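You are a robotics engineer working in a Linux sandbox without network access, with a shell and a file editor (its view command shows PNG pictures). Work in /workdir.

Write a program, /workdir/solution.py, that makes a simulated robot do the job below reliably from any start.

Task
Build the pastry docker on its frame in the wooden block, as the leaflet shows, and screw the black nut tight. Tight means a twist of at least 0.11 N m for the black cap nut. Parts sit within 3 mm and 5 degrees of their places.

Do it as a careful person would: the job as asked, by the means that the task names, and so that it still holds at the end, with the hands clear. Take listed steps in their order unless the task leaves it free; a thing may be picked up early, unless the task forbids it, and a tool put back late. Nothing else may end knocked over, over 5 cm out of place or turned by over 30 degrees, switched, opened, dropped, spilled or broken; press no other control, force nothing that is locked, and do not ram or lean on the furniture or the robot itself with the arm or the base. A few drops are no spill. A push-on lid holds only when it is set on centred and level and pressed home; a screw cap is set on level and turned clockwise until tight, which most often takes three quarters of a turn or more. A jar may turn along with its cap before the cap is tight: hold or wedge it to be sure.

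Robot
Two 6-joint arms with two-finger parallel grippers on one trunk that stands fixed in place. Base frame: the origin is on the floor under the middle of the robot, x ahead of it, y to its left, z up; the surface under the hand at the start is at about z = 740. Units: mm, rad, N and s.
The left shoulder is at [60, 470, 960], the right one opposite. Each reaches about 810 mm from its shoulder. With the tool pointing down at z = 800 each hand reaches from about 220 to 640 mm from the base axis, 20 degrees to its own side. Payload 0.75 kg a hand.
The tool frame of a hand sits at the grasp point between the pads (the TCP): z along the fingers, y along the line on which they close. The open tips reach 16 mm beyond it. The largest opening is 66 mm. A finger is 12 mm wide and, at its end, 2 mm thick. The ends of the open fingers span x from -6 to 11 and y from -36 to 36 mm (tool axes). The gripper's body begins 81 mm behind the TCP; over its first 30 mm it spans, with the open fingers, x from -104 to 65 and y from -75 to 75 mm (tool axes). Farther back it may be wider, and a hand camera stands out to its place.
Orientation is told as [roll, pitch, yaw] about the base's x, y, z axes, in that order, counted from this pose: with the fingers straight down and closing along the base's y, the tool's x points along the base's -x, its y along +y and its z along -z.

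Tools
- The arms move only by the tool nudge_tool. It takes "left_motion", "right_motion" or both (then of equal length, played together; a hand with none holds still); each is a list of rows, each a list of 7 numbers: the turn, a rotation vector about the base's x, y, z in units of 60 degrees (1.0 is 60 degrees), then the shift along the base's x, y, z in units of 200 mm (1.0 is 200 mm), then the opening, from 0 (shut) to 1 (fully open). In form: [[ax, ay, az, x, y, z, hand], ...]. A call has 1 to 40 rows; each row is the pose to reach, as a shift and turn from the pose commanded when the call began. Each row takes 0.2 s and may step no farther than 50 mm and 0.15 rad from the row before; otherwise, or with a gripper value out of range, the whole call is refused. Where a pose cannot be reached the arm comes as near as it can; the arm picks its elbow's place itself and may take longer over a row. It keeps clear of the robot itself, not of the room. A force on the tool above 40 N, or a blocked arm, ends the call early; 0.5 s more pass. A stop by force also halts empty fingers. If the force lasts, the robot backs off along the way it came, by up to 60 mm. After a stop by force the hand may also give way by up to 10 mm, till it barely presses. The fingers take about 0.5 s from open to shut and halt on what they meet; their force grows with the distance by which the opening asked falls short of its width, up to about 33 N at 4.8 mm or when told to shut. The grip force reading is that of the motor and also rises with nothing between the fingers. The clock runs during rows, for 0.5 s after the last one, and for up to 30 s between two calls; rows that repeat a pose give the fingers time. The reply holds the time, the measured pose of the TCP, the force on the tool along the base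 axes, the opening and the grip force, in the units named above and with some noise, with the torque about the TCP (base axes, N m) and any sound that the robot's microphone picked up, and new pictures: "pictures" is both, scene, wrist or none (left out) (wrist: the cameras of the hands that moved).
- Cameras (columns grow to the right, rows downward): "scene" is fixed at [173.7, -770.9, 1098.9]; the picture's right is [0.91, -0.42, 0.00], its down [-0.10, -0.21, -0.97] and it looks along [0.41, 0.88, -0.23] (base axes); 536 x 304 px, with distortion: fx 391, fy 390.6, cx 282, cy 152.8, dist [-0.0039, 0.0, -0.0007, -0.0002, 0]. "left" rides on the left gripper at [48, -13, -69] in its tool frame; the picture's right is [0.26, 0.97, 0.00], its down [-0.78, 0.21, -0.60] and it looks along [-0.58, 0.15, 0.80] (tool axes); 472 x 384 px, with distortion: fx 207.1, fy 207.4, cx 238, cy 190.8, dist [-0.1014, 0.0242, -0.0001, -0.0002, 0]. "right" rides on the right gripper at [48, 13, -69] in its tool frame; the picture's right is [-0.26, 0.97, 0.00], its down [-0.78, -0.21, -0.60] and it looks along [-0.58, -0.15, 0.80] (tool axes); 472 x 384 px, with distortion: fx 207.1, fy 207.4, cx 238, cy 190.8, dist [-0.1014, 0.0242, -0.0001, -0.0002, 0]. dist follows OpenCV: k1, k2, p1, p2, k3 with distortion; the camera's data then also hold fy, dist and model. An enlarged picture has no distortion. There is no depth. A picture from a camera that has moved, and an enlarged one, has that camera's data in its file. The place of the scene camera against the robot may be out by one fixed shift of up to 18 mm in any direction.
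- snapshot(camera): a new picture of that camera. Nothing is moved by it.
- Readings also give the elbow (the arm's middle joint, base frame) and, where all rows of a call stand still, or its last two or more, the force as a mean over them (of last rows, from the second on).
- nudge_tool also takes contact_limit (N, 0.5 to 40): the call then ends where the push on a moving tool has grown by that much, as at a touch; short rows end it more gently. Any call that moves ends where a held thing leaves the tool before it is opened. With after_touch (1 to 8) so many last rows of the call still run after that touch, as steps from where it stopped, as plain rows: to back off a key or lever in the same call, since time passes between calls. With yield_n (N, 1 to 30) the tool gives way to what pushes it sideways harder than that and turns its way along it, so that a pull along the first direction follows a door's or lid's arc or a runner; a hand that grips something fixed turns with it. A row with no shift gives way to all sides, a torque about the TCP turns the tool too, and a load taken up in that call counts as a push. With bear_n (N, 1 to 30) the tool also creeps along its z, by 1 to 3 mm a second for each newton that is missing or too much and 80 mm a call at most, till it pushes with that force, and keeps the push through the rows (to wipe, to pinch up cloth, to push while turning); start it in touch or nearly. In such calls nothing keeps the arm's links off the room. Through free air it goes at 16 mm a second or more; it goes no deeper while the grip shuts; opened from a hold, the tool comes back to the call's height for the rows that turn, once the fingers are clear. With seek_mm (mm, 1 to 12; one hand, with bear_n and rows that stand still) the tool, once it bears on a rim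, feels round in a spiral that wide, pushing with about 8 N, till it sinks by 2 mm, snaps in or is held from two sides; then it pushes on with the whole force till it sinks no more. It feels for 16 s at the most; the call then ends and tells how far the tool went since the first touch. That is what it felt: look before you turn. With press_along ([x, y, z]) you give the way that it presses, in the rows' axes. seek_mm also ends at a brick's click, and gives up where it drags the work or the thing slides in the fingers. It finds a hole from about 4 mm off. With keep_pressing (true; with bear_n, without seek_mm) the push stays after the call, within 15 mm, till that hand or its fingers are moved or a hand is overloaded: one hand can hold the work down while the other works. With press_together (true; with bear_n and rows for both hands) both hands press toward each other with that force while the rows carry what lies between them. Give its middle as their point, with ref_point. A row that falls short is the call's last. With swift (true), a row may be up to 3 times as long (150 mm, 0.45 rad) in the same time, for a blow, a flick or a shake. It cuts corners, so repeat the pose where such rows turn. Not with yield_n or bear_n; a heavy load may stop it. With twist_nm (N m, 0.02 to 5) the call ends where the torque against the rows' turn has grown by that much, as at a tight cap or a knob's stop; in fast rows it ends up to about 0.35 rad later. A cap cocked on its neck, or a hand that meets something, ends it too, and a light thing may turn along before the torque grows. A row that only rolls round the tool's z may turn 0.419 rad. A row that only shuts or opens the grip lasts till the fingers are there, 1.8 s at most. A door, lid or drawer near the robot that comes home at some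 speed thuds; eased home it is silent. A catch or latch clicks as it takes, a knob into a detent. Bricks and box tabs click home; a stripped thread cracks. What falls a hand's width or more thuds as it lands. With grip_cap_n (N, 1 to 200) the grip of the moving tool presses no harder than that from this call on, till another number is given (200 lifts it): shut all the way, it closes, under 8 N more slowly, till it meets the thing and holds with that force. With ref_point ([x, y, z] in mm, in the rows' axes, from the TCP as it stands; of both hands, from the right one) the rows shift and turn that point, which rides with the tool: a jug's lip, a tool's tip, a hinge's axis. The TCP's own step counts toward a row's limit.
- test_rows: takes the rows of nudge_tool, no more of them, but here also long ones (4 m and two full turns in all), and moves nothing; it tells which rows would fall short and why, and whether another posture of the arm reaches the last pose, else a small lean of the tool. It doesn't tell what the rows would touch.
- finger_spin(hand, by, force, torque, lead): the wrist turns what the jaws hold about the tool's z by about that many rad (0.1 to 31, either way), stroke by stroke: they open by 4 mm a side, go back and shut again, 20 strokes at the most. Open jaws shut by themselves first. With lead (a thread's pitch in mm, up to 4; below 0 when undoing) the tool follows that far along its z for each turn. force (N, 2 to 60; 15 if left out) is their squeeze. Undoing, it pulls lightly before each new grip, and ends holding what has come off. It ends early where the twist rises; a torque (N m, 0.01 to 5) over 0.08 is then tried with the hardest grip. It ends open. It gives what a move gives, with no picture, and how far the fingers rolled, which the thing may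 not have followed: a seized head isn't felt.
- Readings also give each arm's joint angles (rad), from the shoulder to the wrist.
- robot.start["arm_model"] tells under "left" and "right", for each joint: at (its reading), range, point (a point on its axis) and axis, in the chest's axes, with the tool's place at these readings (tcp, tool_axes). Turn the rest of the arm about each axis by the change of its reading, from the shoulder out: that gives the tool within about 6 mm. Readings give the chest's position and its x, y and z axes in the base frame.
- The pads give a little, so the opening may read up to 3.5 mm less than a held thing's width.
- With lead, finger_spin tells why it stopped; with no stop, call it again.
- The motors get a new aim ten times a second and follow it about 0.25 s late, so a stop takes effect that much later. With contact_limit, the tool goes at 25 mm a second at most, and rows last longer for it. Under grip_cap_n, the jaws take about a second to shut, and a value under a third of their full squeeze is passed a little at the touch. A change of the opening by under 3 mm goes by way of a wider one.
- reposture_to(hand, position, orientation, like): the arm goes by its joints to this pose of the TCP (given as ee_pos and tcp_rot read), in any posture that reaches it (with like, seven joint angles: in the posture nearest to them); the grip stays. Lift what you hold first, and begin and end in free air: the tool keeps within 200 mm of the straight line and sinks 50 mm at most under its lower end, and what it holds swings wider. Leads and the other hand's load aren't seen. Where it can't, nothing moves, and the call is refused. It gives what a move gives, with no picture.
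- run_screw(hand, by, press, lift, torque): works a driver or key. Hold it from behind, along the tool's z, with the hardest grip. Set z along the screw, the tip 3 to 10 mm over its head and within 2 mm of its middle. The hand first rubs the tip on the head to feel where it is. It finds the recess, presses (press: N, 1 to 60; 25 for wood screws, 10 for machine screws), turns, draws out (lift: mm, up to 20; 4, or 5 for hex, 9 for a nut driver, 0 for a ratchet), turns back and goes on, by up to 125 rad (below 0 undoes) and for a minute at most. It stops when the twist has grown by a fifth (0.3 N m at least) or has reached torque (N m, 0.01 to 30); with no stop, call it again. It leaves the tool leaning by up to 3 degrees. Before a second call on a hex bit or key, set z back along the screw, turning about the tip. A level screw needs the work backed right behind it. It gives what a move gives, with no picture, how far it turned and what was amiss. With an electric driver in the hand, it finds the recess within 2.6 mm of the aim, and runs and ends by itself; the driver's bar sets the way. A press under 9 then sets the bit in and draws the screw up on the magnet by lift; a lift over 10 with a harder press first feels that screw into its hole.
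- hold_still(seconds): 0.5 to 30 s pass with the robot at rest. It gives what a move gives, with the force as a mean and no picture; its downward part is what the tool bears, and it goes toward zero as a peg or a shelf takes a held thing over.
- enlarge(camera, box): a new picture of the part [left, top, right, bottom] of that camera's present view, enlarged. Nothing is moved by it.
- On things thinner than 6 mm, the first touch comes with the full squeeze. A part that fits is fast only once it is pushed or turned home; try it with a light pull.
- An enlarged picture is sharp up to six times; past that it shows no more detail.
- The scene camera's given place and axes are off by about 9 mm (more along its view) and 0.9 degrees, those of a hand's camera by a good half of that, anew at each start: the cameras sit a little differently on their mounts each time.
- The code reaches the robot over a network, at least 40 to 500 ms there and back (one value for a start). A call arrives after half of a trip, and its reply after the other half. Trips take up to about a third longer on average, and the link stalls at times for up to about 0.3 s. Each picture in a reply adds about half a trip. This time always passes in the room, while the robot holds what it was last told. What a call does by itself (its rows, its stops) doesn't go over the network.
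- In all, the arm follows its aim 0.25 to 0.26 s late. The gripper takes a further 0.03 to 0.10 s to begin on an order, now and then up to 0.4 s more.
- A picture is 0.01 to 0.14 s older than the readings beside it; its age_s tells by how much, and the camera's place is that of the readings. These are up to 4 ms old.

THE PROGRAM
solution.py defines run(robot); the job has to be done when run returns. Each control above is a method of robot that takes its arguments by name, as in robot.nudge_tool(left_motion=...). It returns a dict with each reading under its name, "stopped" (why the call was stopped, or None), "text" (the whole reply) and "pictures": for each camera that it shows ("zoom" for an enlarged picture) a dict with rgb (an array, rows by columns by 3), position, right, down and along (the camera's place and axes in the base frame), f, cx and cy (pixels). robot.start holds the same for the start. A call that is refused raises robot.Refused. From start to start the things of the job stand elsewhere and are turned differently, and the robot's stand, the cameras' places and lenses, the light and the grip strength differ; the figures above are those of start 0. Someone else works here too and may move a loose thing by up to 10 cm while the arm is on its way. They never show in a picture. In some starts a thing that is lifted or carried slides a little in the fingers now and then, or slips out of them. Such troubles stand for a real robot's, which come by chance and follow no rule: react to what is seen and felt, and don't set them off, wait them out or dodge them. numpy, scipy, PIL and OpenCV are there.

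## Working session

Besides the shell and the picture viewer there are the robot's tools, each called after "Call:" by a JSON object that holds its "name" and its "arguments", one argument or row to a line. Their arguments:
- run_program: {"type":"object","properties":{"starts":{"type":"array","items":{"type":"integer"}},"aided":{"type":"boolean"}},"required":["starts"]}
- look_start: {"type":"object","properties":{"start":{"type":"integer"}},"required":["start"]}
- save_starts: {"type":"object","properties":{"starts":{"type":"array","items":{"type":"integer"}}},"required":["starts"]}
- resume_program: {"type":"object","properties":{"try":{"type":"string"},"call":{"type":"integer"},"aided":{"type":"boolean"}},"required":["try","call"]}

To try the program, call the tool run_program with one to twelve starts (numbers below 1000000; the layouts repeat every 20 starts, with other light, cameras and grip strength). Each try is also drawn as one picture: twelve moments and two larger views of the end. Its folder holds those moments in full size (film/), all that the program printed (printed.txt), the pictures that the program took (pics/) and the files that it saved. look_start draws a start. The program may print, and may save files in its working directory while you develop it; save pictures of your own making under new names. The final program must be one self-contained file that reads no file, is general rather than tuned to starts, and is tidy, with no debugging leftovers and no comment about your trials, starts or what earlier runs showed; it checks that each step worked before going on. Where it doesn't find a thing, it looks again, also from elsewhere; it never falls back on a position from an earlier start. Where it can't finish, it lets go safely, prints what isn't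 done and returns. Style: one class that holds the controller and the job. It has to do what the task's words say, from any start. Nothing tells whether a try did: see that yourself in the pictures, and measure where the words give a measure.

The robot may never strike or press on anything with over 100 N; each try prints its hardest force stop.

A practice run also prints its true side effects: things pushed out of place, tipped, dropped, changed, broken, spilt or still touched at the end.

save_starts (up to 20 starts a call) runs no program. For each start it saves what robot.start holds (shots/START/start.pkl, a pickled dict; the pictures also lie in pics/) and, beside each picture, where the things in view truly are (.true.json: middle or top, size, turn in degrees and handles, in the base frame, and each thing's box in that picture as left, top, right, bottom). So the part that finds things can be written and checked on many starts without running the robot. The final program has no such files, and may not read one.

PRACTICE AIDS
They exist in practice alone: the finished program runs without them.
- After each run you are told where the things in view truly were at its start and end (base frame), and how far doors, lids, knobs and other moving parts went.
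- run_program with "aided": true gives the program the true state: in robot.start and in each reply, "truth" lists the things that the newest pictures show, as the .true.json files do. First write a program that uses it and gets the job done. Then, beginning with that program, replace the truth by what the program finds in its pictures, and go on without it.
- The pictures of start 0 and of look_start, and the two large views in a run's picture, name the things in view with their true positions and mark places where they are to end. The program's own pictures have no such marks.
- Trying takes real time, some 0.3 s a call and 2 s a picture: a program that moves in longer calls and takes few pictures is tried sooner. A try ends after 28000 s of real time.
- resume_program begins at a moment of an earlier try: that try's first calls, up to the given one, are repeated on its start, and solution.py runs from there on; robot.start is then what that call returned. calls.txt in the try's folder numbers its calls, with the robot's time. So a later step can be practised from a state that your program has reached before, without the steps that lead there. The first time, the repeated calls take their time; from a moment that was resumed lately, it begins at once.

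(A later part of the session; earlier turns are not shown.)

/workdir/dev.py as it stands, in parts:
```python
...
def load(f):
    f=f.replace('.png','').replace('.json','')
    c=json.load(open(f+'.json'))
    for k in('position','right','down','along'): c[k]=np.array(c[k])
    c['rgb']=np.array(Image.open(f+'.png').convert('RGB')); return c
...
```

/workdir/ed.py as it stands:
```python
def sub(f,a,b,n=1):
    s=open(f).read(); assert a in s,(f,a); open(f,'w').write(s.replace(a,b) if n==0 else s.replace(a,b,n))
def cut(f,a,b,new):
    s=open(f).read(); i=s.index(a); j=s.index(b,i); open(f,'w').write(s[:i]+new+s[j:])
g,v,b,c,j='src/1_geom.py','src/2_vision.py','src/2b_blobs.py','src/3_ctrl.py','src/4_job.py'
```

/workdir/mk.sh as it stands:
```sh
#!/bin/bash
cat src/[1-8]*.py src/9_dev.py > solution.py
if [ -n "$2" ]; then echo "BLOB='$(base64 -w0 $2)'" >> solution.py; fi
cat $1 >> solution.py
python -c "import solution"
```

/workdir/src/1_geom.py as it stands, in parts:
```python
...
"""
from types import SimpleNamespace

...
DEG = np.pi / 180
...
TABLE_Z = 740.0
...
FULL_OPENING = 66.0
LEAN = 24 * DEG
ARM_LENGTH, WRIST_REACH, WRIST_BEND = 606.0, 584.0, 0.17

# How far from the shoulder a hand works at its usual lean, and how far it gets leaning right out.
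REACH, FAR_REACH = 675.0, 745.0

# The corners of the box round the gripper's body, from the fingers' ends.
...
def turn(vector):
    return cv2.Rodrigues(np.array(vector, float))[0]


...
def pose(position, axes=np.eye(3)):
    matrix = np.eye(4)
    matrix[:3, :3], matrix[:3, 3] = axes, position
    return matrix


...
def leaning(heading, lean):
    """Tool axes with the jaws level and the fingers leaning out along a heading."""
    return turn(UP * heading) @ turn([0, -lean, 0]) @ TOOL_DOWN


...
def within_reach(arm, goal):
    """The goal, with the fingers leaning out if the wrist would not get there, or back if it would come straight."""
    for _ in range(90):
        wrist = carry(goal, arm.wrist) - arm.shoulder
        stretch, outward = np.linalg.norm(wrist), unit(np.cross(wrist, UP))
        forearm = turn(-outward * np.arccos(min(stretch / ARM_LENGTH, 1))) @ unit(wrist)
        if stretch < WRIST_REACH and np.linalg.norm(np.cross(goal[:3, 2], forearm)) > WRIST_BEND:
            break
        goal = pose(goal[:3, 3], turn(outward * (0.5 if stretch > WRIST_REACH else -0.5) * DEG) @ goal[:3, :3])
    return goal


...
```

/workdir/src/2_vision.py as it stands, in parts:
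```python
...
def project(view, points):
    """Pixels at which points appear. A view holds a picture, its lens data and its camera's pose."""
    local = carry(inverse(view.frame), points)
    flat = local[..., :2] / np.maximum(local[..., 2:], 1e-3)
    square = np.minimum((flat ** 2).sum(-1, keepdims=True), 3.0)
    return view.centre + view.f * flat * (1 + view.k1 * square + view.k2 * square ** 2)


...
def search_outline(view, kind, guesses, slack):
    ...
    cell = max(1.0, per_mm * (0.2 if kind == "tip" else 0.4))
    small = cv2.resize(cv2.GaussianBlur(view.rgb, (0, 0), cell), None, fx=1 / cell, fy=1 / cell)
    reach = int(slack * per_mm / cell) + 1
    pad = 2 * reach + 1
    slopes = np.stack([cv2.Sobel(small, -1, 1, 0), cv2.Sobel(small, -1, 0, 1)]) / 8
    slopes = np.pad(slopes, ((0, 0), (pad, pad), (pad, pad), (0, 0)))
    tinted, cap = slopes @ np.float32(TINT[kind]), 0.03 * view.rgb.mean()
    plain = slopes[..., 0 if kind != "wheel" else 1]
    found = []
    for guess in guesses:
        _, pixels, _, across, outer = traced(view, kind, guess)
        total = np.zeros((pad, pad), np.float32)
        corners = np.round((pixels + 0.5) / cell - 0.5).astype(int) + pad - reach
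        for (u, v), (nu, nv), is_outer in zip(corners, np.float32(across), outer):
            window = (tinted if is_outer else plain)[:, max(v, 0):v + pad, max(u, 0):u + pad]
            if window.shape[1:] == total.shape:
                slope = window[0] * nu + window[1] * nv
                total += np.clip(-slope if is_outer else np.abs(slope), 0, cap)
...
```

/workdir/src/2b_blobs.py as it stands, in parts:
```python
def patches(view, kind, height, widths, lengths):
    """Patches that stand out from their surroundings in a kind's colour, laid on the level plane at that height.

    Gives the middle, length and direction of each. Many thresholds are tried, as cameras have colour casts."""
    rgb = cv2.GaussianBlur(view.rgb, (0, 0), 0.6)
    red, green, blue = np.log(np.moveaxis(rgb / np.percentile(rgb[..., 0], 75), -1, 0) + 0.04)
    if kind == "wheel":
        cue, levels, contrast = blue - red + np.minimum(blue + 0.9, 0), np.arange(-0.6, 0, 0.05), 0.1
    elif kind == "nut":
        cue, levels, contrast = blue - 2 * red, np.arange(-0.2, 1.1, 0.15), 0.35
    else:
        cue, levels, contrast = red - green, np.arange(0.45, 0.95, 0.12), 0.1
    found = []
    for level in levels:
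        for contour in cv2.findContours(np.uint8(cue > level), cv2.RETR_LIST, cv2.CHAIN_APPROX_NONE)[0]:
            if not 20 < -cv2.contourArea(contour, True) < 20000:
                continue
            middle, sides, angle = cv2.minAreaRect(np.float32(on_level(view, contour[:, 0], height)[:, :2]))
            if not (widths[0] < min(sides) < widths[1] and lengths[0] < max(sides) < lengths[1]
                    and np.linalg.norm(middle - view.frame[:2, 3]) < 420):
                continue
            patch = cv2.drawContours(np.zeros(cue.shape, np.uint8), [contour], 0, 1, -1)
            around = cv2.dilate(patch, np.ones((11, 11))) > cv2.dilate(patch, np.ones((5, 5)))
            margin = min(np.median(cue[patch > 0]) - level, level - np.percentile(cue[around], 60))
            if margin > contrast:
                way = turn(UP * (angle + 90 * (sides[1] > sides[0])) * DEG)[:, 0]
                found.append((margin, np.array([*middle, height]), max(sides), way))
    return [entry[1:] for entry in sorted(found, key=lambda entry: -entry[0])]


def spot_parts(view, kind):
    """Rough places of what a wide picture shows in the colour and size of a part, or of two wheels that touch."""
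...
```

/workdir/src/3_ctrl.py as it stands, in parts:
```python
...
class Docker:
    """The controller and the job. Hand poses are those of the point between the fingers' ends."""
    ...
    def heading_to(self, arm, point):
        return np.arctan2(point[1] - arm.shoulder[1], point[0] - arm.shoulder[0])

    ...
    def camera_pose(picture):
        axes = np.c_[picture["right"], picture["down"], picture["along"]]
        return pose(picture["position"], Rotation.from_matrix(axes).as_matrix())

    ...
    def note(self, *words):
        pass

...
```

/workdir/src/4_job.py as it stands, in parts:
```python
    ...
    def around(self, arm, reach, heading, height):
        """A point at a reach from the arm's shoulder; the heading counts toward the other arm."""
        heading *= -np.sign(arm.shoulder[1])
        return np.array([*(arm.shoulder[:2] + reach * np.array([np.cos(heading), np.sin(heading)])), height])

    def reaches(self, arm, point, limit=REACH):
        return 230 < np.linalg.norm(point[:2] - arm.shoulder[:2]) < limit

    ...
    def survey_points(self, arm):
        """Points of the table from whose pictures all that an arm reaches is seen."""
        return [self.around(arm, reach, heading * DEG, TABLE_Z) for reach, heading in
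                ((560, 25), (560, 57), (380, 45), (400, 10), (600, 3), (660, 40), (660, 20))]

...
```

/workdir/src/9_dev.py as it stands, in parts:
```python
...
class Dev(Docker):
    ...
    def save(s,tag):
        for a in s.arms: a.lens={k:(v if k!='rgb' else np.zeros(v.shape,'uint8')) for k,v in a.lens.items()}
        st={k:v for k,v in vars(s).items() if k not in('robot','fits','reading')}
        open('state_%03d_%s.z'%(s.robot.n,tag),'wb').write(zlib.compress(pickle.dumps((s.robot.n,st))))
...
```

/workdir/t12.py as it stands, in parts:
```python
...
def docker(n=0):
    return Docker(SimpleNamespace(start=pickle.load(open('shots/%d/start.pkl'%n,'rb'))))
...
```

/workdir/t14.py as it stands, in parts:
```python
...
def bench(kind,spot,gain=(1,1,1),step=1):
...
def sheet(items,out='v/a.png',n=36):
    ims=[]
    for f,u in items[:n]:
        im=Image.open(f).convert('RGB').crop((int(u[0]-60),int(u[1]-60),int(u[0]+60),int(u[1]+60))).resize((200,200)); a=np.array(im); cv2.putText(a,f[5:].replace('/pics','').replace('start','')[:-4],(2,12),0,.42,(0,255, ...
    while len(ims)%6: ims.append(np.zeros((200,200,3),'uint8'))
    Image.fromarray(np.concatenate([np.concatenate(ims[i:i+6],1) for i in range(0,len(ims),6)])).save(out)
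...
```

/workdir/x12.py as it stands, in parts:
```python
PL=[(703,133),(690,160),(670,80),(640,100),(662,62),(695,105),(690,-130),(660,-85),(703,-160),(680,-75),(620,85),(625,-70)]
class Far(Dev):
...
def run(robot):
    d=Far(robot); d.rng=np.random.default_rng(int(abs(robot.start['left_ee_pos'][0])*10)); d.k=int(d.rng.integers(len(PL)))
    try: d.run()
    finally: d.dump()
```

```bash
cd /workdir && for n in 0 1 2 3 4 5 6 7; do echo "== $n: $(grep 'FAR\|GOT\|HARNESS\|THREADED' runs/024_start$n/log.txt | sed 's/ [0-9]*s\]/]/; s/740\.//' | tr '\n' ' ')"; done; for n in 0 3; do sed -n '/FAR/,$p' runs/024_start$n/log.txt | grep -v "scan \[\]" | cut -c1-130 | head -12; done; sed -n '/FAR/,$p' runs/024_start4/log.txt | grep -v "scan \[\]\|calib" | cut -c1-130 | head -32
```

```text
== 0: [60] FAR wheel [ 690. -130.  ] 
== 1: [59] FAR wheel [703. 133. ] [132] GOT wheel [147] THREADED True [164] FAR spacer [620.  85. ] [208] GOT spacer [220] THREADED True [240] FAR nut [662.  62. ] [278] GOT nut 
== 2: [50] HARNESS miss [70] FAR spacer [640. 100. ] [83] GOT spacer [94] THREADED True [111] FAR nut [690. 160. ] [125] GOT nut 
== 3: [59] FAR wheel [703. 133. ] 
== 4: [60] FAR wheel [680. -75. ] 
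== 5: [59] FAR wheel [670.  80. ] [90] GOT wheel [105] THREADED True [123] FAR spacer [660. -85. ] [183] GOT spacer [199] THREADED True [216] FAR nut [690. 160. ] [246] GOT nut 
== 6: [60] FAR wheel [ 703. -160.  ] [104] GOT wheel [115] THREADED True [134] FAR spacer [680. -75. ] 
== 7: [59] FAR wheel [695. 105. ] [100] GOT wheel [111] THREADED True [128] FAR spacer [670.  80. ] [156] GOT spacer [167] THREADED True [184] FAR nut [625.  90. ] [200] GOT nut 
[60 128s] FAR wheel [ 690. -130.  740.]
[62 131s] scan [('wheel', [622.0, 287.0]), ('wheel', [508.0, 207.0]), ('spacer', [625.0, 198.0]), ('nut', [514.0, 298.0])]
[64 135s] scan [('wheel', [513.0, 203.0]), ('spacer', [629.0, 201.0])]
[66 140s] scan [('wheel', [515.0, 199.0])]
[68 144s] scan [('wheel', [503.0, 202.0]), ('wheel', [626.0, 284.0])]
[70 148s] scan [('wheel', [619.0, 285.0]), ('spacer', [623.0, 198.0])]
[72 154s] scan [('wheel', [625.0, 282.0]), ('wheel', [720.0, 135.0]), ('spacer', [625.0, 202.0])]
[74 158s] scan [('wheel', [619.0, 288.0]), ('spacer', [622.0, 198.0])]
[77 166s] scan [('wheel', [633.0, -301.0]), ('spacer', [520.0, -304.0]), ('spacer', [647.0, -208.0])]
[79 170s] scan [('spacer', [649.0, -211.0]), ('spacer', [669.0, -65.0])]
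[81 175s] scan [('spacer', [526.0, -303.0])]
[83 179s] scan [('wheel', [638.0, -296.0]), ('spacer', [523.0, -300.0])]
[59 109s] FAR wheel [703. 133. 740.]
[61 112s] scan [('wheel', [615.0, 290.0]), ('spacer', [621.0, 201.0]), ('nut', [508.0, 298.0])]
[63 116s] scan [('spacer', [625.0, 205.0])]
[67 124s] scan [('wheel', [619.0, 287.0])]
[69 128s] scan [('wheel', [613.0, 287.0]), ('spacer', [618.0, 198.0])]
[71 134s] scan [('spacer', [621.0, 205.0])]
[73 138s] scan [('wheel', [613.0, 291.0]), ('spacer', [619.0, 201.0])]
[76 145s] scan [('wheel', [543.0, -192.0]), ('wheel', [638.0, -291.0]), ('spacer', [524.0, -281.0]), ('spacer', [663.0, -201.0])]
[78 149s] scan [('wheel', [548.0, -198.0]), ('spacer', [668.0, -207.0])]
[80 152s] scan [('wheel', [551.0, -191.0]), ('spacer', [531.0, -280.0])]
[82 156s] scan [('wheel', [539.0, -184.0]), ('wheel', [641.0, -287.0])]
[84 160s] scan [('wheel', [635.0, -285.0]), ('spacer', [661.0, -194.0])]
[60 114s] FAR wheel [680. -75. 740.]
[62 117s] scan [('wheel', [632.0, 298.0]), ('wheel', [517.0, 221.0]), ('spacer', [632.0, 209.0]), ('nut', [525.0, 312.0])]
[64 121s] scan [('spacer', [638.0, 211.0])]
[66 125s] scan [('wheel', [521.0, 215.0])]
[68 129s] scan [('wheel', [633.0, 295.0]), ('nut', [526.0, 309.0])]
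[70 133s] scan [('wheel', [629.0, 298.0]), ('spacer', [628.0, 210.0])]
[72 138s] scan [('spacer', [633.0, 213.0])]
[74 142s] scan [('wheel', [630.0, 299.0]), ('spacer', [630.0, 210.0])]
[77 149s] scan [('wheel', [510.0, -187.0]), ('wheel', [674.0, -78.0]), ('spacer', [507.0, -277.0]), ('spacer', [629.0, -173.0])]
[79 153s] scan [('wheel', [676.0, -78.0]), ('spacer', [627.0, -180.0])]
[80 153s] seen wheel [677.75 -76.38 742.88] axis [-0.24 -0.1 ] score 0.73
[80 153s]    TRUE spiked wheel [681.0, -81.0, 745.0] tilt 0 yaw -58.0
[83 160s] seen wheel [676.95 -76.27 743.65] axis [-0.26  0.02] score 0.69
[83 160s]    TRUE spiked wheel [681.0, -81.0, 745.0] tilt 0 yaw -58.0
[84 164s] settle [-3.83 -0.95 -9.62] [-13.85  24.9    0.  ]
[85 166s] settle [-4.26 -1.19 -9.51] [-13.64  24.58   0.12]
[86 168s] settle [-4.37 -1.44 -9.61] [-14.05  24.83   0.56]
[87 170s] settle [-3.88 -1.32 -9.91] [-13.84  25.01   0.2 ]
[91 176s] scan [('wheel', [676.0, -78.0]), ('spacer', [627.0, -180.0])]
[92 176s] seen wheel [677.44 -76.56 742.57] axis [-0.08 -0.15] score 0.7
[92 176s]    TRUE spiked wheel [681.0, -81.0, 745.0] tilt 0 yaw -58.0
[95 184s] seen wheel [677.1  -75.92 743.43] axis [-0.16 -0.02] score 0.68
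[95 184s]    TRUE spiked wheel [681.0, -81.0, 745.0] tilt 0 yaw -58.0
[96 187s] settle [-3.64 -1.29 -9.84] [-13.85  24.87  -0.08]
[97 189s] settle [-3.64 -0.98 -9.56] [-13.79  24.65   0.42]
[98 191s] settle [-3.76 -1.09 -9.54] [-14.01  24.79   0.42]
[99 193s] settle [-3.57 -1.38 -9.77] [-13.67  24.87   0.13]
[103 200s] scan [('wheel', [675.0, -78.0]), ('spacer', [626.0, -180.0])]
[104 200s] seen wheel [677.   -76.55 741.89] axis [-0.09 -0.07] score 0.72
[104 200s]    TRUE spiked wheel [681.0, -81.0, 745.0] tilt 0 yaw -58.0
[107 208s] seen wheel [676.99 -76.56 742.66] axis [-0.13 -0.02] score 0.65
[107 208s]    TRUE spiked wheel [681.0, -81.0, 745.0] tilt 0 yaw -58.0
```

```bash
cd /workdir && ls runs/024_start4/film | tr '\n' ' '; grep -h "settle" runs/024_start[12567]/log.txt | awk '{print}' | sed 's/\[[0-9]* [0-9]*s\] settle//' | awk -F'[][]' '{split($2,a," "); split($4,b," "); l=sqrt(b[1]^2+b[2]^2); if (l>4) printf "%.0f:%.1f ", l+24, a[3]}'; cat > t23.py <<'E'
import sys,glob
from PIL import Image
fs=sorted(glob.glob('runs/024_start4/film/*.png'))
W=Image.new('RGB',(1280,720))
for k,f in enumerate(fs[4:10]):
    im=Image.open(f); w,h=im.size
    W.paste(im.crop((int(w*.45),int(h*.25),int(w*.9),int(h*.9))).resize((426,360),Image.LANCZOS),(426*(k%3),360*(k//3)))
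W.save('v/m.png')
E
python t23.py
```

```text
00_0s.png 01_32s.png 02_62s.png 03_79s.png 04_106s.png 05_138s.png 06_177s.png 07_224s.png 08_278s.png 09_331s.png 10_412s.png 11_496s.png 44:-1.5 44:-1.4 44:-2.2 44:-1.2 36:-8.5 36:-7.7 36:-7.8 35:-7.4 49:-8.0 49:-8.2 49:-8.3 49:-8.0 31:-4.7 31:-3.7 31:-3.7 31:-3.4 43:-0.4 30:1.0 34:-1.2 34:-0.3 46:-2.4 46:-2.2 46:-2.0 46:-1.2 38:-4.8 39:-4.8 38:-4.6 39:-4.1 38:-5.3 39:-4.6 38:-3.2 38:-1.9 36:-1.4 37:-1.1 39:-0.7 55:-7.6 55:-7.7 55:-7.5 55:-7.5 55:-8.4 55:-7.7 55:-7.4 55:-7.4 54:-7.5 54:-7.4 54:-7.3 55:-7.5 54:-7.7 55:-7.5 54:-8.1 55:-7.9 54:-7.5 54:-7.3 55:-7.5 54:-7.5 54:-7.4 54:-7.6 54:-7.4 54:-7.6 54:-7.5 54:-7.6 54:-7.5 54:-7.5 54:-8.1 54:-8.2 54:-7.3 54:-7.5 53:-7.1 54:-7.2 54:-7.3 54:-9.5 54:-7.4 54:-7.4 54:-7.4 54:-7.7 54:-7.4 54:-7.2 54:-7.4 54:-7.3 54:-6.8 54:-7.2 54:-7.1 54:-8.1 54:-7.2 54:-7.5 54:-7.4 54:-7.8 54:-7.9 54:-7.6 54:-7.5 53:-7.9 43:-2.6 43:-2.4 43:-2.5 44:-2.4 43:-0.2 
```

View /workdir/v/m.png

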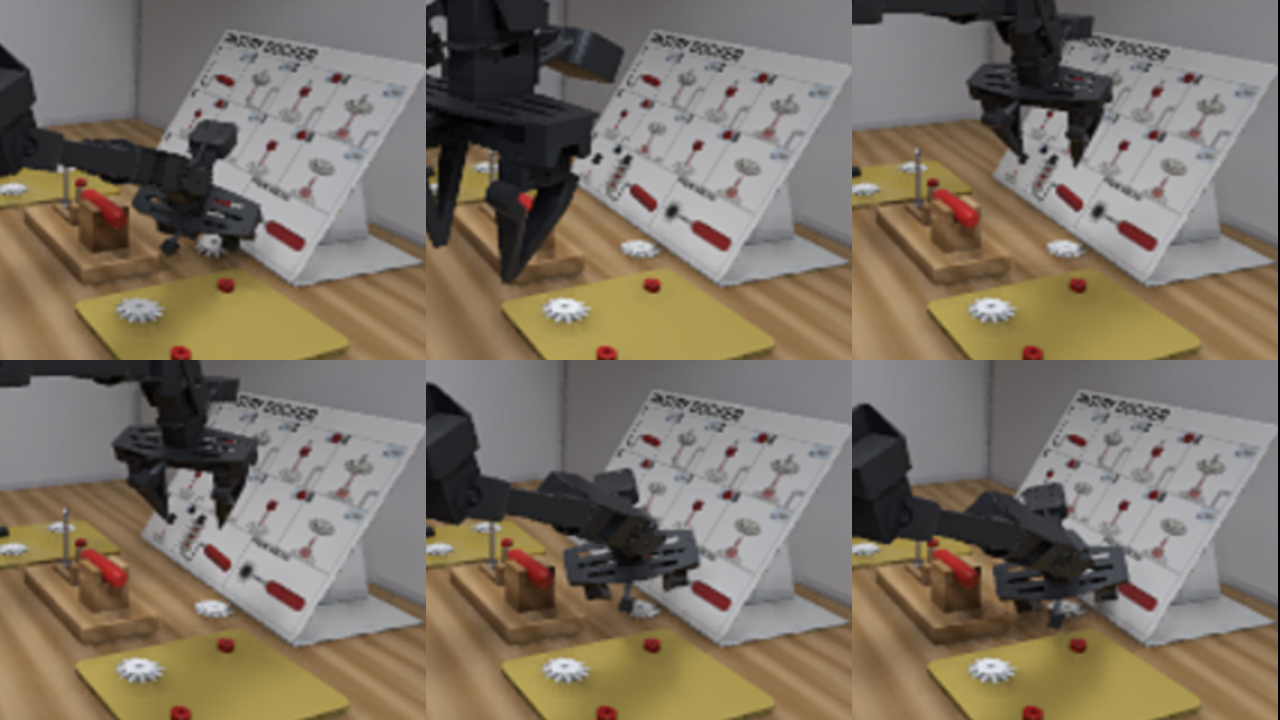

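```bash
cd /workdir && cat > t24.py <<'E'
from t12 import *
from PIL import Image
tiles=[]
for d,p,cam in (('runs/024_start3',(700,136,745.),'left'),('runs/024_start0',(681,-134,745.),'right')):
  k=0
  for f in sorted(glob.glob(d+'/pics/*_%s.png'%cam))[4:]:
    if int(f.split('/')[-1][:3])<62: continue
    j=json.load(open(f[:-3]+'json')); im=Image.open(f).convert('RGB'); rgb=np.float32(im)
    v=SimpleNamespace(rgb=rgb,frame=Docker.camera_pose(j),f=j['f'],centre=np.array([j['cx'],j['cy']]),k1=j['dist'][0],k2=j['dist'][1])
    u=project(v,np.array(p)).round().astype(int)
    if 0<u[0]<472 and 0<u[1]<384 and k<12:
        tiles.append(im.crop((u[0]-45,u[1]-45,u[0]+45,u[1]+45)).resize((200,200),Image.BICUBIC)); k+=1
  tiles+=[Image.new('RGB',(200,200))]*(12-k)
W=Image.new('RGB',(1200,800))
for k,t in enumerate(tiles): W.paste(t,(200*(k%6),200*(k//6)))
W.save('v/m.png')
E
python t24.py
```

```text
(no output)
```

View /workdir/v/m.png

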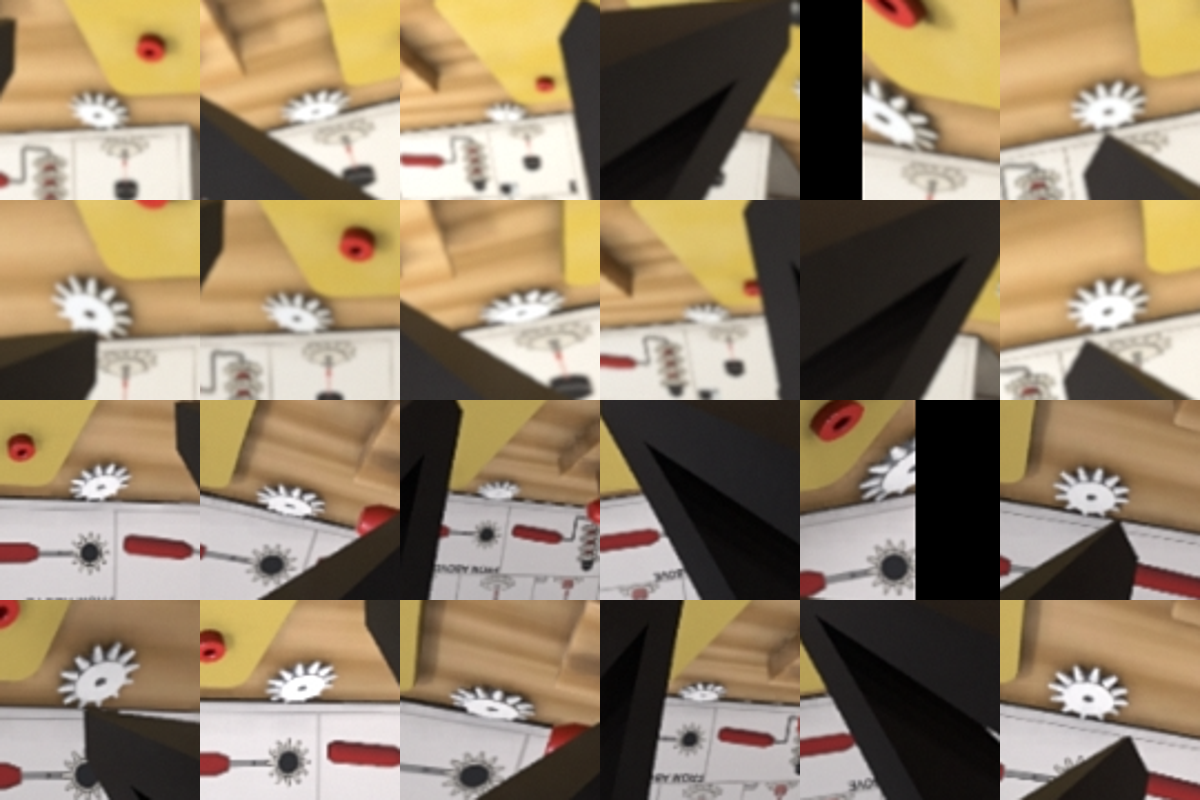

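```bash
cd /workdir && cat t14.py | head -40; python - <<'E'
from ed import *
cut(b,'''    found = []
    for level in levels:''','''            if not 20 <''','''    cues = [cue] + [cv2.morphologyEx(cue, cv2.MORPH_OPEN, cv2.getStructuringElement(cv2.MORPH_ELLIPSE, (size, size)))
                    for size in (5, 7) if kind == "wheel"]
    found = []
    for cue, level in product(cues, levels):
        for contour in cv2.findContours(np.uint8(cue > level), cv2.RETR_LIST, cv2.CHAIN_APPROX_NONE)[0]:
''')
sub(b,'''Gives the middle, length and direction of each. Many thresholds are tried, as cameras have colour casts."""''','''Gives the middle, length and direction of each. Many thresholds are tried, as cameras have colour casts,
    and wheels are also tried without their spikes, which may join them to other white things."""''')
sub(g,'from types import','from itertools import product\nfrom types import')
sub(g,'''        if stretch < WRIST_REACH and np.linalg.norm(np.cross(goal[:3, 2], forearm)) > WRIST_BEND:
            break
        goal = pose(goal[:3, 3], turn(outward * (0.5 if stretch > WRIST_REACH else -0.5) * DEG) @ goal[:3, :3])
''','''        too_far = stretch > WRIST_REACH[int(-goal[2, 2] < np.cos(MOST_LEAN))]
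        if not too_far and np.linalg.norm(np.cross(goal[:3, 2], forearm)) > WRIST_BEND:
            break
        goal = pose(goal[:3, 3], turn(outward * (0.5 if too_far else -0.5) * DEG) @ goal[:3, :3])
''')
sub(g,'''LEAN = 24 * DEG
ARM_LENGTH, WRIST_REACH, WRIST_BEND = 606.0, 584.0, 0.17

# How far from the shoulder a hand works at its usual lean, and how far it gets leaning right out.
REACH, FAR_REACH = 675.0, 745.0
''','''ARM_LENGTH, WRIST_BEND = 606.0, 0.17

# The fingers' usual lean, and the most at which the camera clears the table. For each of the two,
# how far from the shoulder the wrist is sent, and how far the fingers then get on the table.
LEAN, MOST_LEAN = 24 * DEG, 43 * DEG
WRIST_REACH = (584.0, 598.0)
REACH, FAR_REACH = 675.0, 745.0
''')
E
cat > t25.py <<'E'
from t12 import *
from PIL import Image
d=docker(8)
for D,p,cam in (('runs/024_start3',(700,136,745.),'left'),('runs/024_start0',(681,-134,745.),'right')):
  a=d.arms[cam=='right']
  for f in sorted(glob.glob(D+'/pics/*_%s.png'%cam))[4:]:
    if int(f.split('/')[-1][:3])<62: continue
    j=json.load(open(f[:-3]+'json')); im=Image.open(f).convert('RGB'); rgb=np.float32(im)
    v=SimpleNamespace(rgb=rgb,frame=Docker.camera_pose(j),f=j['f'],centre=np.array([j['cx'],j['cy']]),k1=j['dist'][0],k2=j['dist'][1])
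    print(f[-13:-4],[q[:2].round().astype(int).tolist() for q in spot_parts(v,'wheel') if d.reaches(a,q,FAR_REACH)],end=' ')
  print()
a=d.arms[0]
for r in (700,720,730,735,740,745):
    p=d.around(a,r,27*DEG,TABLE_Z+3); F=within_reach(a,pose(p,leaning(d.heading_to(a,p),LEAN))); print(r,np.degrees(np.arccos(-F[2,2])).round(1),end='; ')
E
python t25.py
```

```text
from dev import *
import sys,time
L=lib()
OLD=dict(L); exec(open('v/old_blobs.py').read(),OLD)
C=pickle.load(open('v/cases.pkl','rb'))
V=[(f,toview(load(f)),t) for f,t in C if '016_start5' not in f and '016_start8' not in f and '019_' not in f]
def bench(kind,spot,gain=(1,1,1),step=1):
    hit=miss=false=0; M=[];F=[]; t0=time.time()
    for f,v,T in V[::step]:
        v=SimpleNamespace(**{**vars(v),'rgb':np.float32(np.clip(v.rgb*gain,0,255))})
        found=[p for p in spot(v,kind) if p[0]>250 and min(np.hypot(p[0]-60,abs(p[1])-470),999)<690]
        ts=[np.array(t['centre']) for t in T if kind in t['name']]; eye=v.frame[:3,3]
        off=lambda c,p:np.linalg.norm(np.cross(c-eye,L['unit'](p-eye)))/np.linalg.norm(c-eye)
        for p in found:
            if not any(off(c,p)<.16 for c in ts+[np.array([536,65,z]) for z in (790,820,850)]): false+=1; F.append((f,L['project'](v,p)))
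        for c in ts:
            if c[2]>765: continue
            u=L['project'](v,c); loc=L['carry'](L['inverse'](v.frame),c)
            if loc[2]<0 or np.linalg.norm(loc)>380 or not(90<u[0]<400 and 50<u[1]<115 or 195<u[0]<275 and 50<u[1]<200): continue
            if any(off(c,p)<.16 for p in found): hit+=1
            else: miss+=1; M.append((f,u))
    print(kind,gain,'hit',hit,'miss',miss,'false',false,'ms',round(1000*(time.time()-t0)/len(V[::step]))); return M,F
def sheet(items,out='v/a.png',n=36):
    ims=[]
    for f,u in items[:n]:
        im=Image.open(f).convert('RGB').crop((int(u[0]-60),int(u[1]-60),int(u[0]+60),int(u[1]+60))).resize((200,200)); a=np.array(im); cv2.putText(a,f[5:].replace('/pics','').replace('start','')[:-4],(2,12),0,.42,(0,255,0)); ims.append(a)
    while len(ims)%6: ims.append(np.zeros((200,200,3),'uint8'))
    Image.fromarray(np.concatenate([np.concatenate(ims[i:i+6],1) for i in range(0,len(ims),6)])).save(out)
if __name__=='__main__':
    A=[]; print(len(V))
    for k in ('nut','spacer','wheel'):
        M,F=bench(k,L['spot_parts']); A+=M[:6]+F[::max(1,len(F)//9)][:9]
        for g_ in ((1.08,1,.86),(.88,1,1.12),(.65,.65,.65)): bench(k,L['spot_parts'],g_,3)
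    sheet(A)
/077_left [[624, 294], [561, 1]] /080_left [] /082_left [] /085_left [[646, 284]] /087_left [[623, 280]] /090_left [] /092_left [[615, 291]] /114_left [[623, 295], [557, -14]] /116_left [] /118_left [] /121_left [[650, 280]] /123_left [[625, 277]] /125_left [] /128_left [[616, 292], [695, 130]] /130_left [[696, 134]] 
098_right [[614, -310], [536, 103], [526, 70]] 100_right [] 103_right [] 105_right [[594, -306]] 107_right [[604, -305]] 110_right [] 112_right [[613, -310], [660, -148]] 133_right [[617, -307]] 136_right [] 138_right [] 140_right [[596, -303]] 142_right [[607, -303]] 145_right [] 147_right [[615, -309], [663, -147]] 150_right [[670, -141]] 
700 34.0; 720 41.0; 730 43.5; 735 43.5; 740 43.5; 745 45.5; 
```

```bash
cd /workdir && cat > t26.py <<'E'
from t14 import *
O=dict(L); exec(open('src_021/2b_blobs.py').read(),O)
print(len(V))
for name,S in (('old',O),('new',L)):
    M,F=bench('wheel',S['spot_parts'],step=2)
    for g_ in ((1.08,1,.86),(.88,1,1.12)): bench('wheel',S['spot_parts'],g_,5)
sheet(F[::max(1,len(F)//18)][:18])
E
python t26.py
```

```text
583
wheel (1, 1, 1) hit 199 miss 0 false 4 ms 101
wheel (1.08, 1, 0.86) hit 80 miss 0 false 2 ms 75
wheel (0.88, 1, 1.12) hit 80 miss 0 false 22 ms 107
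wheel (1, 1, 1) hit 199 miss 0 false 4 ms 213
wheel (1.08, 1, 0.86) hit 80 miss 0 false 2 ms 115
wheel (0.88, 1, 1.12) hit 80 miss 0 false 25 ms 189
```

View /workdir/v/a.png

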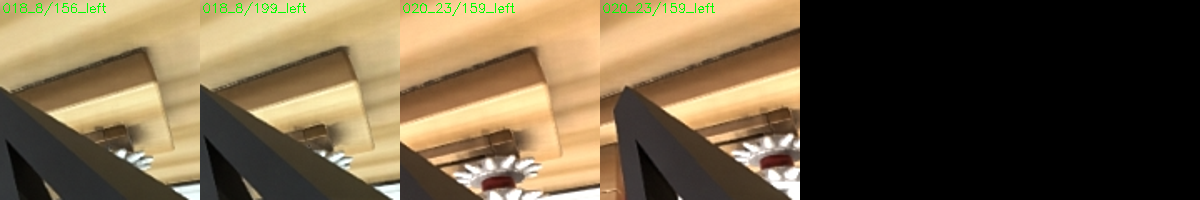

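```bash
cd /workdir && python - <<'E'
from ed import *
sub(j,"(660, 40), (660, 20))]","(660, 40), (660, 20), (710, 30))]")
sub('x12.py',"PL=[(703,133),(690,160),(670,80),(640,100),(662,62),(695,105),(690,-130),(660,-85),(703,-160),(680,-75),(620,85),(625,-70)]","PL=[(705,133),(712,150),(690,95),(700,110),(695,-130),(685,-80),(700,-110)]")
sub('x12.py',"    try: d.run()","    d.note('k',d.k)\n    try: d.run()")
E
./mk.sh x12.py
```

```text
(no output)
```

Call:
{"name": "run_program", "arguments": {
  "starts": [0,3,4,8,9,10],
  "aided": true
}}

```text
start 0: the program ran to its end; ended at 566 s after 280 calls; force stops 0; side effects: none; picture: runs/025_start0/film.png
truly, at the start (base frame, mm): spiked wheel middle [507.0, 216.0, 754.0], turned -91.0 degrees; red spacer middle [632.0, -216.0, 754.0], turned -93.0 degrees; spiked wheel middle [517.0, -220.0, 754.0], turned -81.0 degrees; red spacer middle [620.0, 209.0, 754.0], turned -91.0 degrees; spiked wheel middle [617.0, 296.0, 754.0], turned -71.0 degrees; red spacer middle [507.0, -308.0, 754.0], turned -93.0 degrees; spiked wheel middle [618.0, -305.0, 754.0], turned -86.0 degrees; black cap nut middle [512.0, 304.0, 757.0], turned -91.0 degrees; docker frame middle [536.0, -13.0, 817.0], turned -90.0 degrees; wooden assembly block middle [536.0, 0.0, 783.0], turned -90.0 degrees; yellow cutting board middle [566.0, 255.0, 744.0], turned -91.0 degrees; yellow cutting board middle [570.0, -263.0, 744.0], turned -93.0 degrees
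truly, at the end (base frame, mm): spiked wheel middle [684.0, 117.0, 745.0], turned -77.0 degrees; red spacer middle [632.0, -216.0, 754.0], turned -93.0 degrees; spiked wheel middle [517.0, -220.0, 754.0], turned -81.0 degrees; red spacer middle [620.0, 209.0, 754.0], turned -91.0 degrees; spiked wheel middle [617.0, 296.0, 754.0], turned -71.0 degrees; red spacer middle [507.0, -308.0, 754.0], turned -93.0 degrees; spiked wheel middle [618.0, -305.0, 754.0], turned -86.0 degrees; yellow cutting board middle [566.0, 255.0, 744.0], turned -91.0 degrees; yellow cutting board middle [570.0, -263.0, 744.0], turned -93.0 degrees; docker frame middle [536.0, -13.0, 817.0], turned -90.0 degrees
Not done: a wheel could not be picked up. Still to fit: wheel, spacer, wheel, spacer, wheel, spacer, wheel, nut.

start 3: the program ran to its end; ended at 397 s after 182 calls; force stops 0; side effects: none; picture: runs/025_start3/film.png
truly, at the start (base frame, mm): spiked wheel middle [508.0, 210.0, 754.0], turned -90.0 degrees; red spacer middle [648.0, -198.0, 754.0], turned -99.0 degrees; spiked wheel middle [533.0, -190.0, 754.0], turned -87.0 degrees; red spacer middle [621.0, 205.0, 754.0], turned -90.0 degrees; spiked wheel middle [616.0, 292.0, 754.0], turned -70.0 degrees; red spacer middle [515.0, -277.0, 754.0], turned -99.0 degrees; spiked wheel middle [625.0, -286.0, 754.0], turned -92.0 degrees; black cap nut middle [511.0, 298.0, 757.0], turned -90.0 degrees; docker frame middle [536.0, -13.0, 817.0], turned -90.0 degrees; wooden assembly block middle [536.0, 0.0, 783.0], turned -90.0 degrees; yellow cutting board middle [581.0, -238.0, 744.0], turned -99.0 degrees; yellow cutting board middle [566.0, 250.0, 744.0], turned -90.0 degrees
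truly, at the end (base frame, mm): spiked wheel middle [447.0, 68.0, 745.0], turned -11.0 degrees; red spacer middle [648.0, -198.0, 754.0], turned -99.0 degrees; spiked wheel middle [533.0, -190.0, 754.0], turned -87.0 degrees; red spacer middle [621.0, 205.0, 754.0], turned -90.0 degrees; spiked wheel middle [616.0, 292.0, 754.0], turned -70.0 degrees; red spacer middle [515.0, -277.0, 754.0], turned -99.0 degrees; spiked wheel middle [625.0, -286.0, 754.0], turned -92.0 degrees; black cap nut middle [511.0, 298.0, 757.0], turned -90.0 degrees; yellow cutting board middle [566.0, 250.0, 744.0], turned -90.0 degrees; yellow cutting board middle [581.0, -238.0, 744.0], turned -99.0 degrees; docker frame middle [536.0, -14.0, 817.0], turned -90.0 degrees; wooden assembly block middle [536.0, 0.0, 783.0], turned -90.0 degrees
Not done: no wheel was found within reach. Still to fit: wheel, spacer, wheel, spacer, wheel, spacer, wheel, nut.

start 4: the program ran to its end; ended at 540 s after 338 calls; force stops 0; side effects: none; picture: runs/025_start4/film.png
truly, at the start (base frame, mm): spiked wheel middle [507.0, 217.0, 754.0], turned -94.0 degrees; red spacer middle [627.0, -182.0, 754.0], turned -90.0 degrees; spiked wheel middle [512.0, -193.0, 754.0], turned -78.0 degrees; red spacer middle [619.0, 205.0, 754.0], turned -94.0 degrees; spiked wheel middle [620.0, 292.0, 754.0], turned -74.0 degrees; red spacer middle [507.0, -281.0, 754.0], turned -90.0 degrees; spiked wheel middle [617.0, -272.0, 754.0], turned -83.0 degrees; black cap nut middle [515.0, 305.0, 757.0], turned -94.0 degrees; docker frame middle [536.0, -13.0, 817.0], turned -90.0 degrees; wooden assembly block middle [536.0, 0.0, 783.0], turned -90.0 degrees; yellow cutting board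 middle [567.0, 253.0, 744.0], turned -94.0 degrees
truly, at the end (base frame, mm): red spacer middle [627.0, -182.0, 754.0], turned -90.0 degrees; spiked wheel middle [512.0, -193.0, 754.0], turned -78.0 degrees; red spacer middle [619.0, 205.0, 754.0], turned -94.0 degrees; spiked wheel middle [620.0, 292.0, 754.0], turned -74.0 degrees; red spacer middle [507.0, -281.0, 754.0], turned -90.0 degrees; spiked wheel middle [689.0, -84.0, 745.0], turned -58.0 degrees; yellow cutting board middle [567.0, 253.0, 744.0], turned -94.0 degrees; yellow cutting board middle [567.0, -232.0, 744.0], turned -90.0 degrees; docker frame middle [536.0, -13.0, 817.0], turned -90.0 degrees; wooden assembly block middle [536.0, 0.0, 783.0], turned -90.0 degrees
Not done: a wheel could not be picked up. Still to fit: wheel, spacer, wheel, spacer, wheel, spacer, wheel, nut.

start 8: the program ran to its end; ended at 731 s after 405 calls; force stops 0; side effects: none; picture: runs/025_start8/film.png
truly, at the start (base frame, mm): spiked wheel middle [508.0, 210.0, 754.0], turned -90.0 degrees; red spacer middle [653.0, -212.0, 754.0], turned -104.0 degrees; spiked wheel middle [539.0, -194.0, 754.0], turned -92.0 degrees; red spacer middle [621.0, 205.0, 754.0], turned -90.0 degrees; spiked wheel middle [616.0, 292.0, 754.0], turned -70.0 degrees; red spacer middle [513.0, -279.0, 754.0], turned -104.0 degrees; spiked wheel middle [622.0, -297.0, 754.0], turned -97.0 degrees; black cap nut middle [511.0, 298.0, 757.0], turned -90.0 degrees; docker frame middle [536.0, -13.0, 817.0], turned -90.0 degrees; yellow cutting board middle [583.0, -246.0, 744.0], turned -104.0 degrees; wooden assembly block middle [536.0, 0.0, 783.0], turned -90.0 degrees
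truly, at the end (base frame, mm): spiked wheel middle [508.0, 210.0, 754.0], turned -90.0 degrees; red spacer middle [653.0, -212.0, 754.0], turned -104.0 degrees; spiked wheel middle [693.0, -86.0, 745.0], turned -148.0 degrees; red spacer middle [621.0, 205.0, 754.0], turned -90.0 degrees; spiked wheel middle [616.0, 292.0, 754.0], turned -70.0 degrees; red spacer middle [513.0, -279.0, 754.0], turned -104.0 degrees; spiked wheel middle [622.0, -297.0, 754.0], turned -97.0 degrees; black cap nut middle [511.0, 298.0, 757.0], turned -90.0 degrees; yellow cutting board middle [566.0, 250.0, 744.0], turned -90.0 degrees; yellow cutting board middle [583.0, -246.0, 744.0], turned -104.0 degrees; docker frame middle [536.0, -13.0, 817.0], turned -90.0 degrees; wooden assembly block middle [536.0, 0.0, 783.0], turned -90.0 degrees
Not done: a wheel could not be picked up. Still to fit: wheel, spacer, wheel, spacer, wheel, spacer, wheel, nut.

start 9: the program ran to its end; ended at 472 s after 230 calls; force stops 0; side effects: none; picture: runs/025_start9/film.png
truly, at the start (base frame, mm): spiked wheel middle [509.0, 210.0, 754.0], turned -95.0 degrees; red spacer middle [633.0, -199.0, 754.0], turned -94.0 degrees; spiked wheel middle [518.0, -201.0, 754.0], turned -82.0 degrees; red spacer middle [621.0, 194.0, 754.0], turned -95.0 degrees; spiked wheel middle [624.0, 282.0, 754.0], turned -75.0 degrees; red spacer middle [507.0, -288.0, 754.0], turned -94.0 degrees; spiked wheel middle [617.0, -288.0, 754.0], turned -87.0 degrees; black cap nut middle [520.0, 297.0, 757.0], turned -95.0 degrees; docker frame middle [536.0, -13.0, 817.0], turned -90.0 degrees; wooden assembly block middle [536.0, 0.0, 783.0], turned -90.0 degrees; yellow cutting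 board middle [570.0, -244.0, 744.0], turned -94.0 degrees
truly, at the end (base frame, mm): spiked wheel middle [509.0, 210.0, 754.0], turned -95.0 degrees; red spacer middle [633.0, -199.0, 754.0], turned -94.0 degrees; spiked wheel middle [537.0, 65.0, 789.0], turned -90.0 degrees; red spacer middle [537.0, 65.0, 799.0], turned -126.0 degrees; spiked wheel middle [624.0, 282.0, 754.0], turned -75.0 degrees; red spacer middle [507.0, -288.0, 754.0], turned -94.0 degrees; spiked wheel middle [617.0, -288.0, 754.0], turned -87.0 degrees; black cap nut middle [365.0, -2.0, 748.0], turned -132.0 degrees; yellow cutting board middle [570.0, 244.0, 744.0], turned -95.0 degrees; yellow cutting board middle [570.0, -244.0, 744.0], turned -94.0 degrees; docker frame middle [537.0, -14.0, 817.0], turned -90.0 degrees; wooden assembly block middle [536.0, 0.0, 783.0], turned -90.0 degrees
The docker is built and its nut is tight.

start 10: the program ran to its end; ended at 531 s after 306 calls; force stops 0; side effects: none; picture: runs/025_start10/film.png
truly, at the start (base frame, mm): spiked wheel middle [507.0, 209.0, 754.0], turned -97.0 degrees; red spacer middle [632.0, -197.0, 754.0], turned -92.0 degrees; spiked wheel middle [517.0, -202.0, 754.0], turned -80.0 degrees; red spacer middle [618.0, 191.0, 754.0], turned -97.0 degrees; spiked wheel middle [623.0, 278.0, 754.0], turned -77.0 degrees; red spacer middle [508.0, -290.0, 754.0], turned -92.0 degrees; spiked wheel middle [618.0, -286.0, 754.0], turned -85.0 degrees; black cap nut middle [520.0, 296.0, 757.0], turned -97.0 degrees; docker frame middle [536.0, -13.0, 817.0], turned -90.0 degrees; wooden assembly block middle [536.0, 0.0, 783.0], turned -90.0 degrees; yellow cutting board middle [570.0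, -244.0, 744.0], turned -92.0 degrees
truly, at the end (base frame, mm): spiked wheel middle [700.0, 108.0, 745.0], turned -89.0 degrees; red spacer middle [632.0, -197.0, 754.0], turned -92.0 degrees; spiked wheel middle [517.0, -202.0, 754.0], turned -80.0 degrees; red spacer middle [618.0, 191.0, 754.0], turned -97.0 degrees; red spacer middle [508.0, -290.0, 754.0], turned -92.0 degrees; spiked wheel middle [618.0, -286.0, 754.0], turned -85.0 degrees; yellow cutting board middle [569.0, 242.0, 744.0], turned -97.0 degrees; yellow cutting board middle [570.0, -244.0, 744.0], turned -92.0 degrees; docker frame middle [536.0, -13.0, 817.0], turned -90.0 degrees
Not done: a wheel could not be picked up. Still to fit: wheel, spacer, wheel, spacer, wheel, spacer, wheel, nut.
```

```bash
cd /workdir && sed -n '/FAR/,$p' runs/025_start3/log.txt | grep -v "scan \[\]\|calib" | sed "s/('[sn][a-z]*', \[[-0-9., ]*\])//g; s/'wheel', //g; s/\.0//g" | cut -c1-130 | awk 'NR>8' | head -56
```

```text
[98 201s] seen wheel [692.93 132.34 739.76] axis [-0.2  -09] score 0.59
[98 201s]    TRUE spiked wheel [698, 134, 745] tilt 0 yaw -87
[101 209s] seen wheel [691.94 132.26 7402] axis [ 03 -0.12] score 0.51
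[101 209s]    TRUE spiked wheel [698, 134, 745] tilt 0 yaw -87
[102 212s] settle [ 0.53 -0.68 -1.45] [ 7.92 14.8   0.13]
[103 214s] settle [-1.15  0.39 -1.3 ] [ 8.21 15.36  0.11]
[104 216s] settle [-0.57  0.19 -2.48] [ 8.19 15.12  06]
[105 217s] settle [-0.43  0.96 -2.58] [ 8.48 14.93 -0.22]
[108 220s] seen wheel [690.86 132.51 758.94] axis [0.62 0.23] score 0.47
[108 220s]    TRUE spiked wheel [697, 134, 763] tilt 1 yaw -87
[108 220s] held [ 5.75 -0.28  17] axis [-0.66  0.   -0.75] width 49.6
  [109] STOPPED nudge_tool stopped in row 20 (left hand): the held thing left the tool; the commanded pose is now the measured one
  [109] nudge_tool: heard: thud | stopped in row 20 (left hand): the held thing left the tool; the commanded pose is now the measu
[114 234s] scan [([438, 69]), ]
[116 238s] scan [([614, 290]), ([443, 72]), , ]
[118 242s] scan [([437, 70]), ]
[120 247s] scan [([435, 74])]
[122 251s] scan [([617, 288])]
[124 255s] scan [([612, 287]), ]
[126 261s] scan []
[128 265s] scan [([612, 290]), ]
[130 269s] scan [([620, 291]), ]
[133 277s] scan [([543, -193]), ([636, -291]), , ]
[135 281s] scan [([547, -197]), ([452, 60]), ]
[137 286s] scan [([547, -192]), ]
[139 290s] scan [([541, -186]), ([641, -286]), ]
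[141 294s] scan [([634, -287]), ]
[143 300s] scan [([639, -286]), ([543, -196]), ([455, 61]), ]
[145 304s] scan [([633, -291]), ]
[147 309s] scan [([633, -294]), ]
[150 319s] scan [([615, 291]), , ]
[152 323s] scan [([436, 69])]
[154 327s] scan [([435, 72]), ]
[156 331s] scan [([618, 287])]
[158 336s] scan [([617, 287])]
[160 342s] scan []
[162 346s] scan [([615, 291]), ]
[164 350s] scan []
[167 359s] scan [([636, -292]), ([543, -192]), , ]
[169 363s] scan [([452, 60])]
[171 368s] scan [([551, -183]), ([452, 59]), ]
[173 372s] scan [([643, -285])]
[175 376s] scan [([634, -285])]
[177 382s] scan [([545, -196]), ([455, 61]), ]
[179 386s] scan [([632, -292]), ]
[181 390s] scan [([637, -293]), ]
```

```bash
cd /workdir && for n in 0 4 8 10; do echo == $n; sed -n '/FAR/,$p' runs/025_start$n/log.txt | grep "settle\|nudge\|held" | cut -c1-200 | head -9; done
```

```text
== 0
[78 177s] settle [-1.09 -0.86 -4.06] [ 9.95 15.85 -0.21]
[79 179s] settle [-0.8   0.37 -4.39] [10.18 15.9  -0.28]
[80 181s] settle [-0.2   1.29 -4.22] [10.09 15.92  0.27]
[81 183s] settle [ 0.03  0.71 -3.74] [ 9.81 15.89 -0.  ]
[90 203s] settle [-0.19  1.27 -3.95] [10.06 15.76  0.05]
[91 205s] settle [-0.95  0.05 -3.81] [ 9.76 16.03 -0.09]
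[92 207s] settle [-1.54  0.8  -3.79] [10.07 16.24  0.01]
[93 209s] settle [-1.55  0.41 -3.74] [ 9.78 16.03  0.23]
  [102] nudge_tool: left hand out of reach, approached as far as the arm can: row 2 (row 2: joint 2 at its end (1 is at the shoulder); short by 4.0 mm and 0.0 rad)
== 4
  [97] nudge_tool: right hand out of reach, approached as far as the arm can: row 2 (row 2: joint 2 at its end (1 is at the shoulder); short by 16.0 mm and 0.017 rad)
  [100] nudge_tool: right hand out of reach, approached as far as the arm can: row 1 (row 1: joint 2 at its end (1 is at the shoulder); short by 7.0 mm and 0.0 rad)
[101 210s] settle [ -1.13  -0.41 -42.4 ] [-10.94  20.83  -0.35]
  [102] nudge_tool: right hand out of reach, approached as far as the arm can: row 2 (row 2: joint 2 at its end (1 is at the shoulder); short by 17.0 mm and 0.017 rad)
[103 212s] settle [ -1.34   1.48 -35.38] [-10.7   20.99   0.05]
  [104] nudge_tool: right hand out of reach, approached as far as the arm can: row 1 (row 1: joint 2 at its end (1 is at the shoulder); short by 8.0 mm and 0.017 rad)
[105 213s] settle [ -1.96   0.65 -39.3 ] [-10.81  21.13  -0.12]
  [106] nudge_tool: right hand out of reach, approached as far as the arm can: row 2 (row 2: joint 2 at its end (1 is at the shoulder); short by 11.0 mm and 0.0 rad)
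[107 215s] settle [ -0.59   1.18 -34.36] [-10.7   20.81   0.03]
== 8
  [85] nudge_tool: right hand out of reach, approached as far as the arm can: row 3 (row 3: joint 2 at its end (1 is at the shoulder); short by 9.0 mm and 0.0 rad)
  [88] nudge_tool: right hand out of reach, approached as far as the arm can: row 2 (row 2: joint 2 at its end (1 is at the shoulder); short by 9.0 mm and 0.0 rad)
[89 191s] settle [ -2.13  -2.24 -39.09] [-10.87  17.29   0.1 ]
  [90] nudge_tool: right hand out of reach, approached as far as the arm can: row 2 (row 2: joint 2 at its end (1 is at the shoulder); short by 10.0 mm and 0.0 rad)
[91 193s] settle [ -0.32  -1.81 -37.34] [-10.65  16.7    0.14]
  [92] nudge_tool: right hand out of reach, approached as far as the arm can: row 2 (row 2: joint 2 at its end (1 is at the shoulder); short by 9.0 mm and 0.0 rad)
[93 195s] settle [  0.16  -2.49 -35.67] [-10.89  16.7    0.09]
  [94] nudge_tool: right hand out of reach, approached as far as the arm can: row 2 (row 2: joint 2 at its end (1 is at the shoulder); short by 8.0 mm and 0.0 rad)
[95 197s] settle [  0.11  -2.59 -35.79] [-10.99  16.66  -0.18]
== 10
  [67] nudge_tool: left hand out of reach, approached as far as the arm can: row 4 (row 4: joint 2 at its end (1 is at the shoulder); short by 7.0 mm and 0.017 rad)
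  [70] nudge_tool: left hand out of reach, approached as far as the arm can: row 1 (row 1: joint 2 at its end (1 is at the shoulder); short by 5.0 mm and 0.017 rad)
[71 155s] settle [ -1.24   1.82 -23.7 ] [10.2  17.43 -0.05]
  [72] nudge_tool: left hand out of reach, approached as far as the arm can: row 2 (row 2: joint 2 at its end (1 is at the shoulder); short by 6.0 mm and 0.0 rad)
[73 157s] settle [  0.47   0.09 -20.4 ] [ 9.64 16.95  0.11]
  [74] nudge_tool: left hand out of reach, approached as far as the arm can: row 2 (row 2: joint 2 at its end (1 is at the shoulder); short by 6.0 mm and 0.0 rad)
[75 160s] settle [  2.05  -0.09 -17.14] [ 9.65 16.55  0.05]
  [76] nudge_tool: left hand out of reach, approached as far as the arm can: row 2 (row 2: joint 2 at its end (1 is at the shoulder); short by 5.0 mm and 0.017 rad)
[77 162s] settle [  0.66   1.09 -17.57] [10.3  17.24 -0.03]
```

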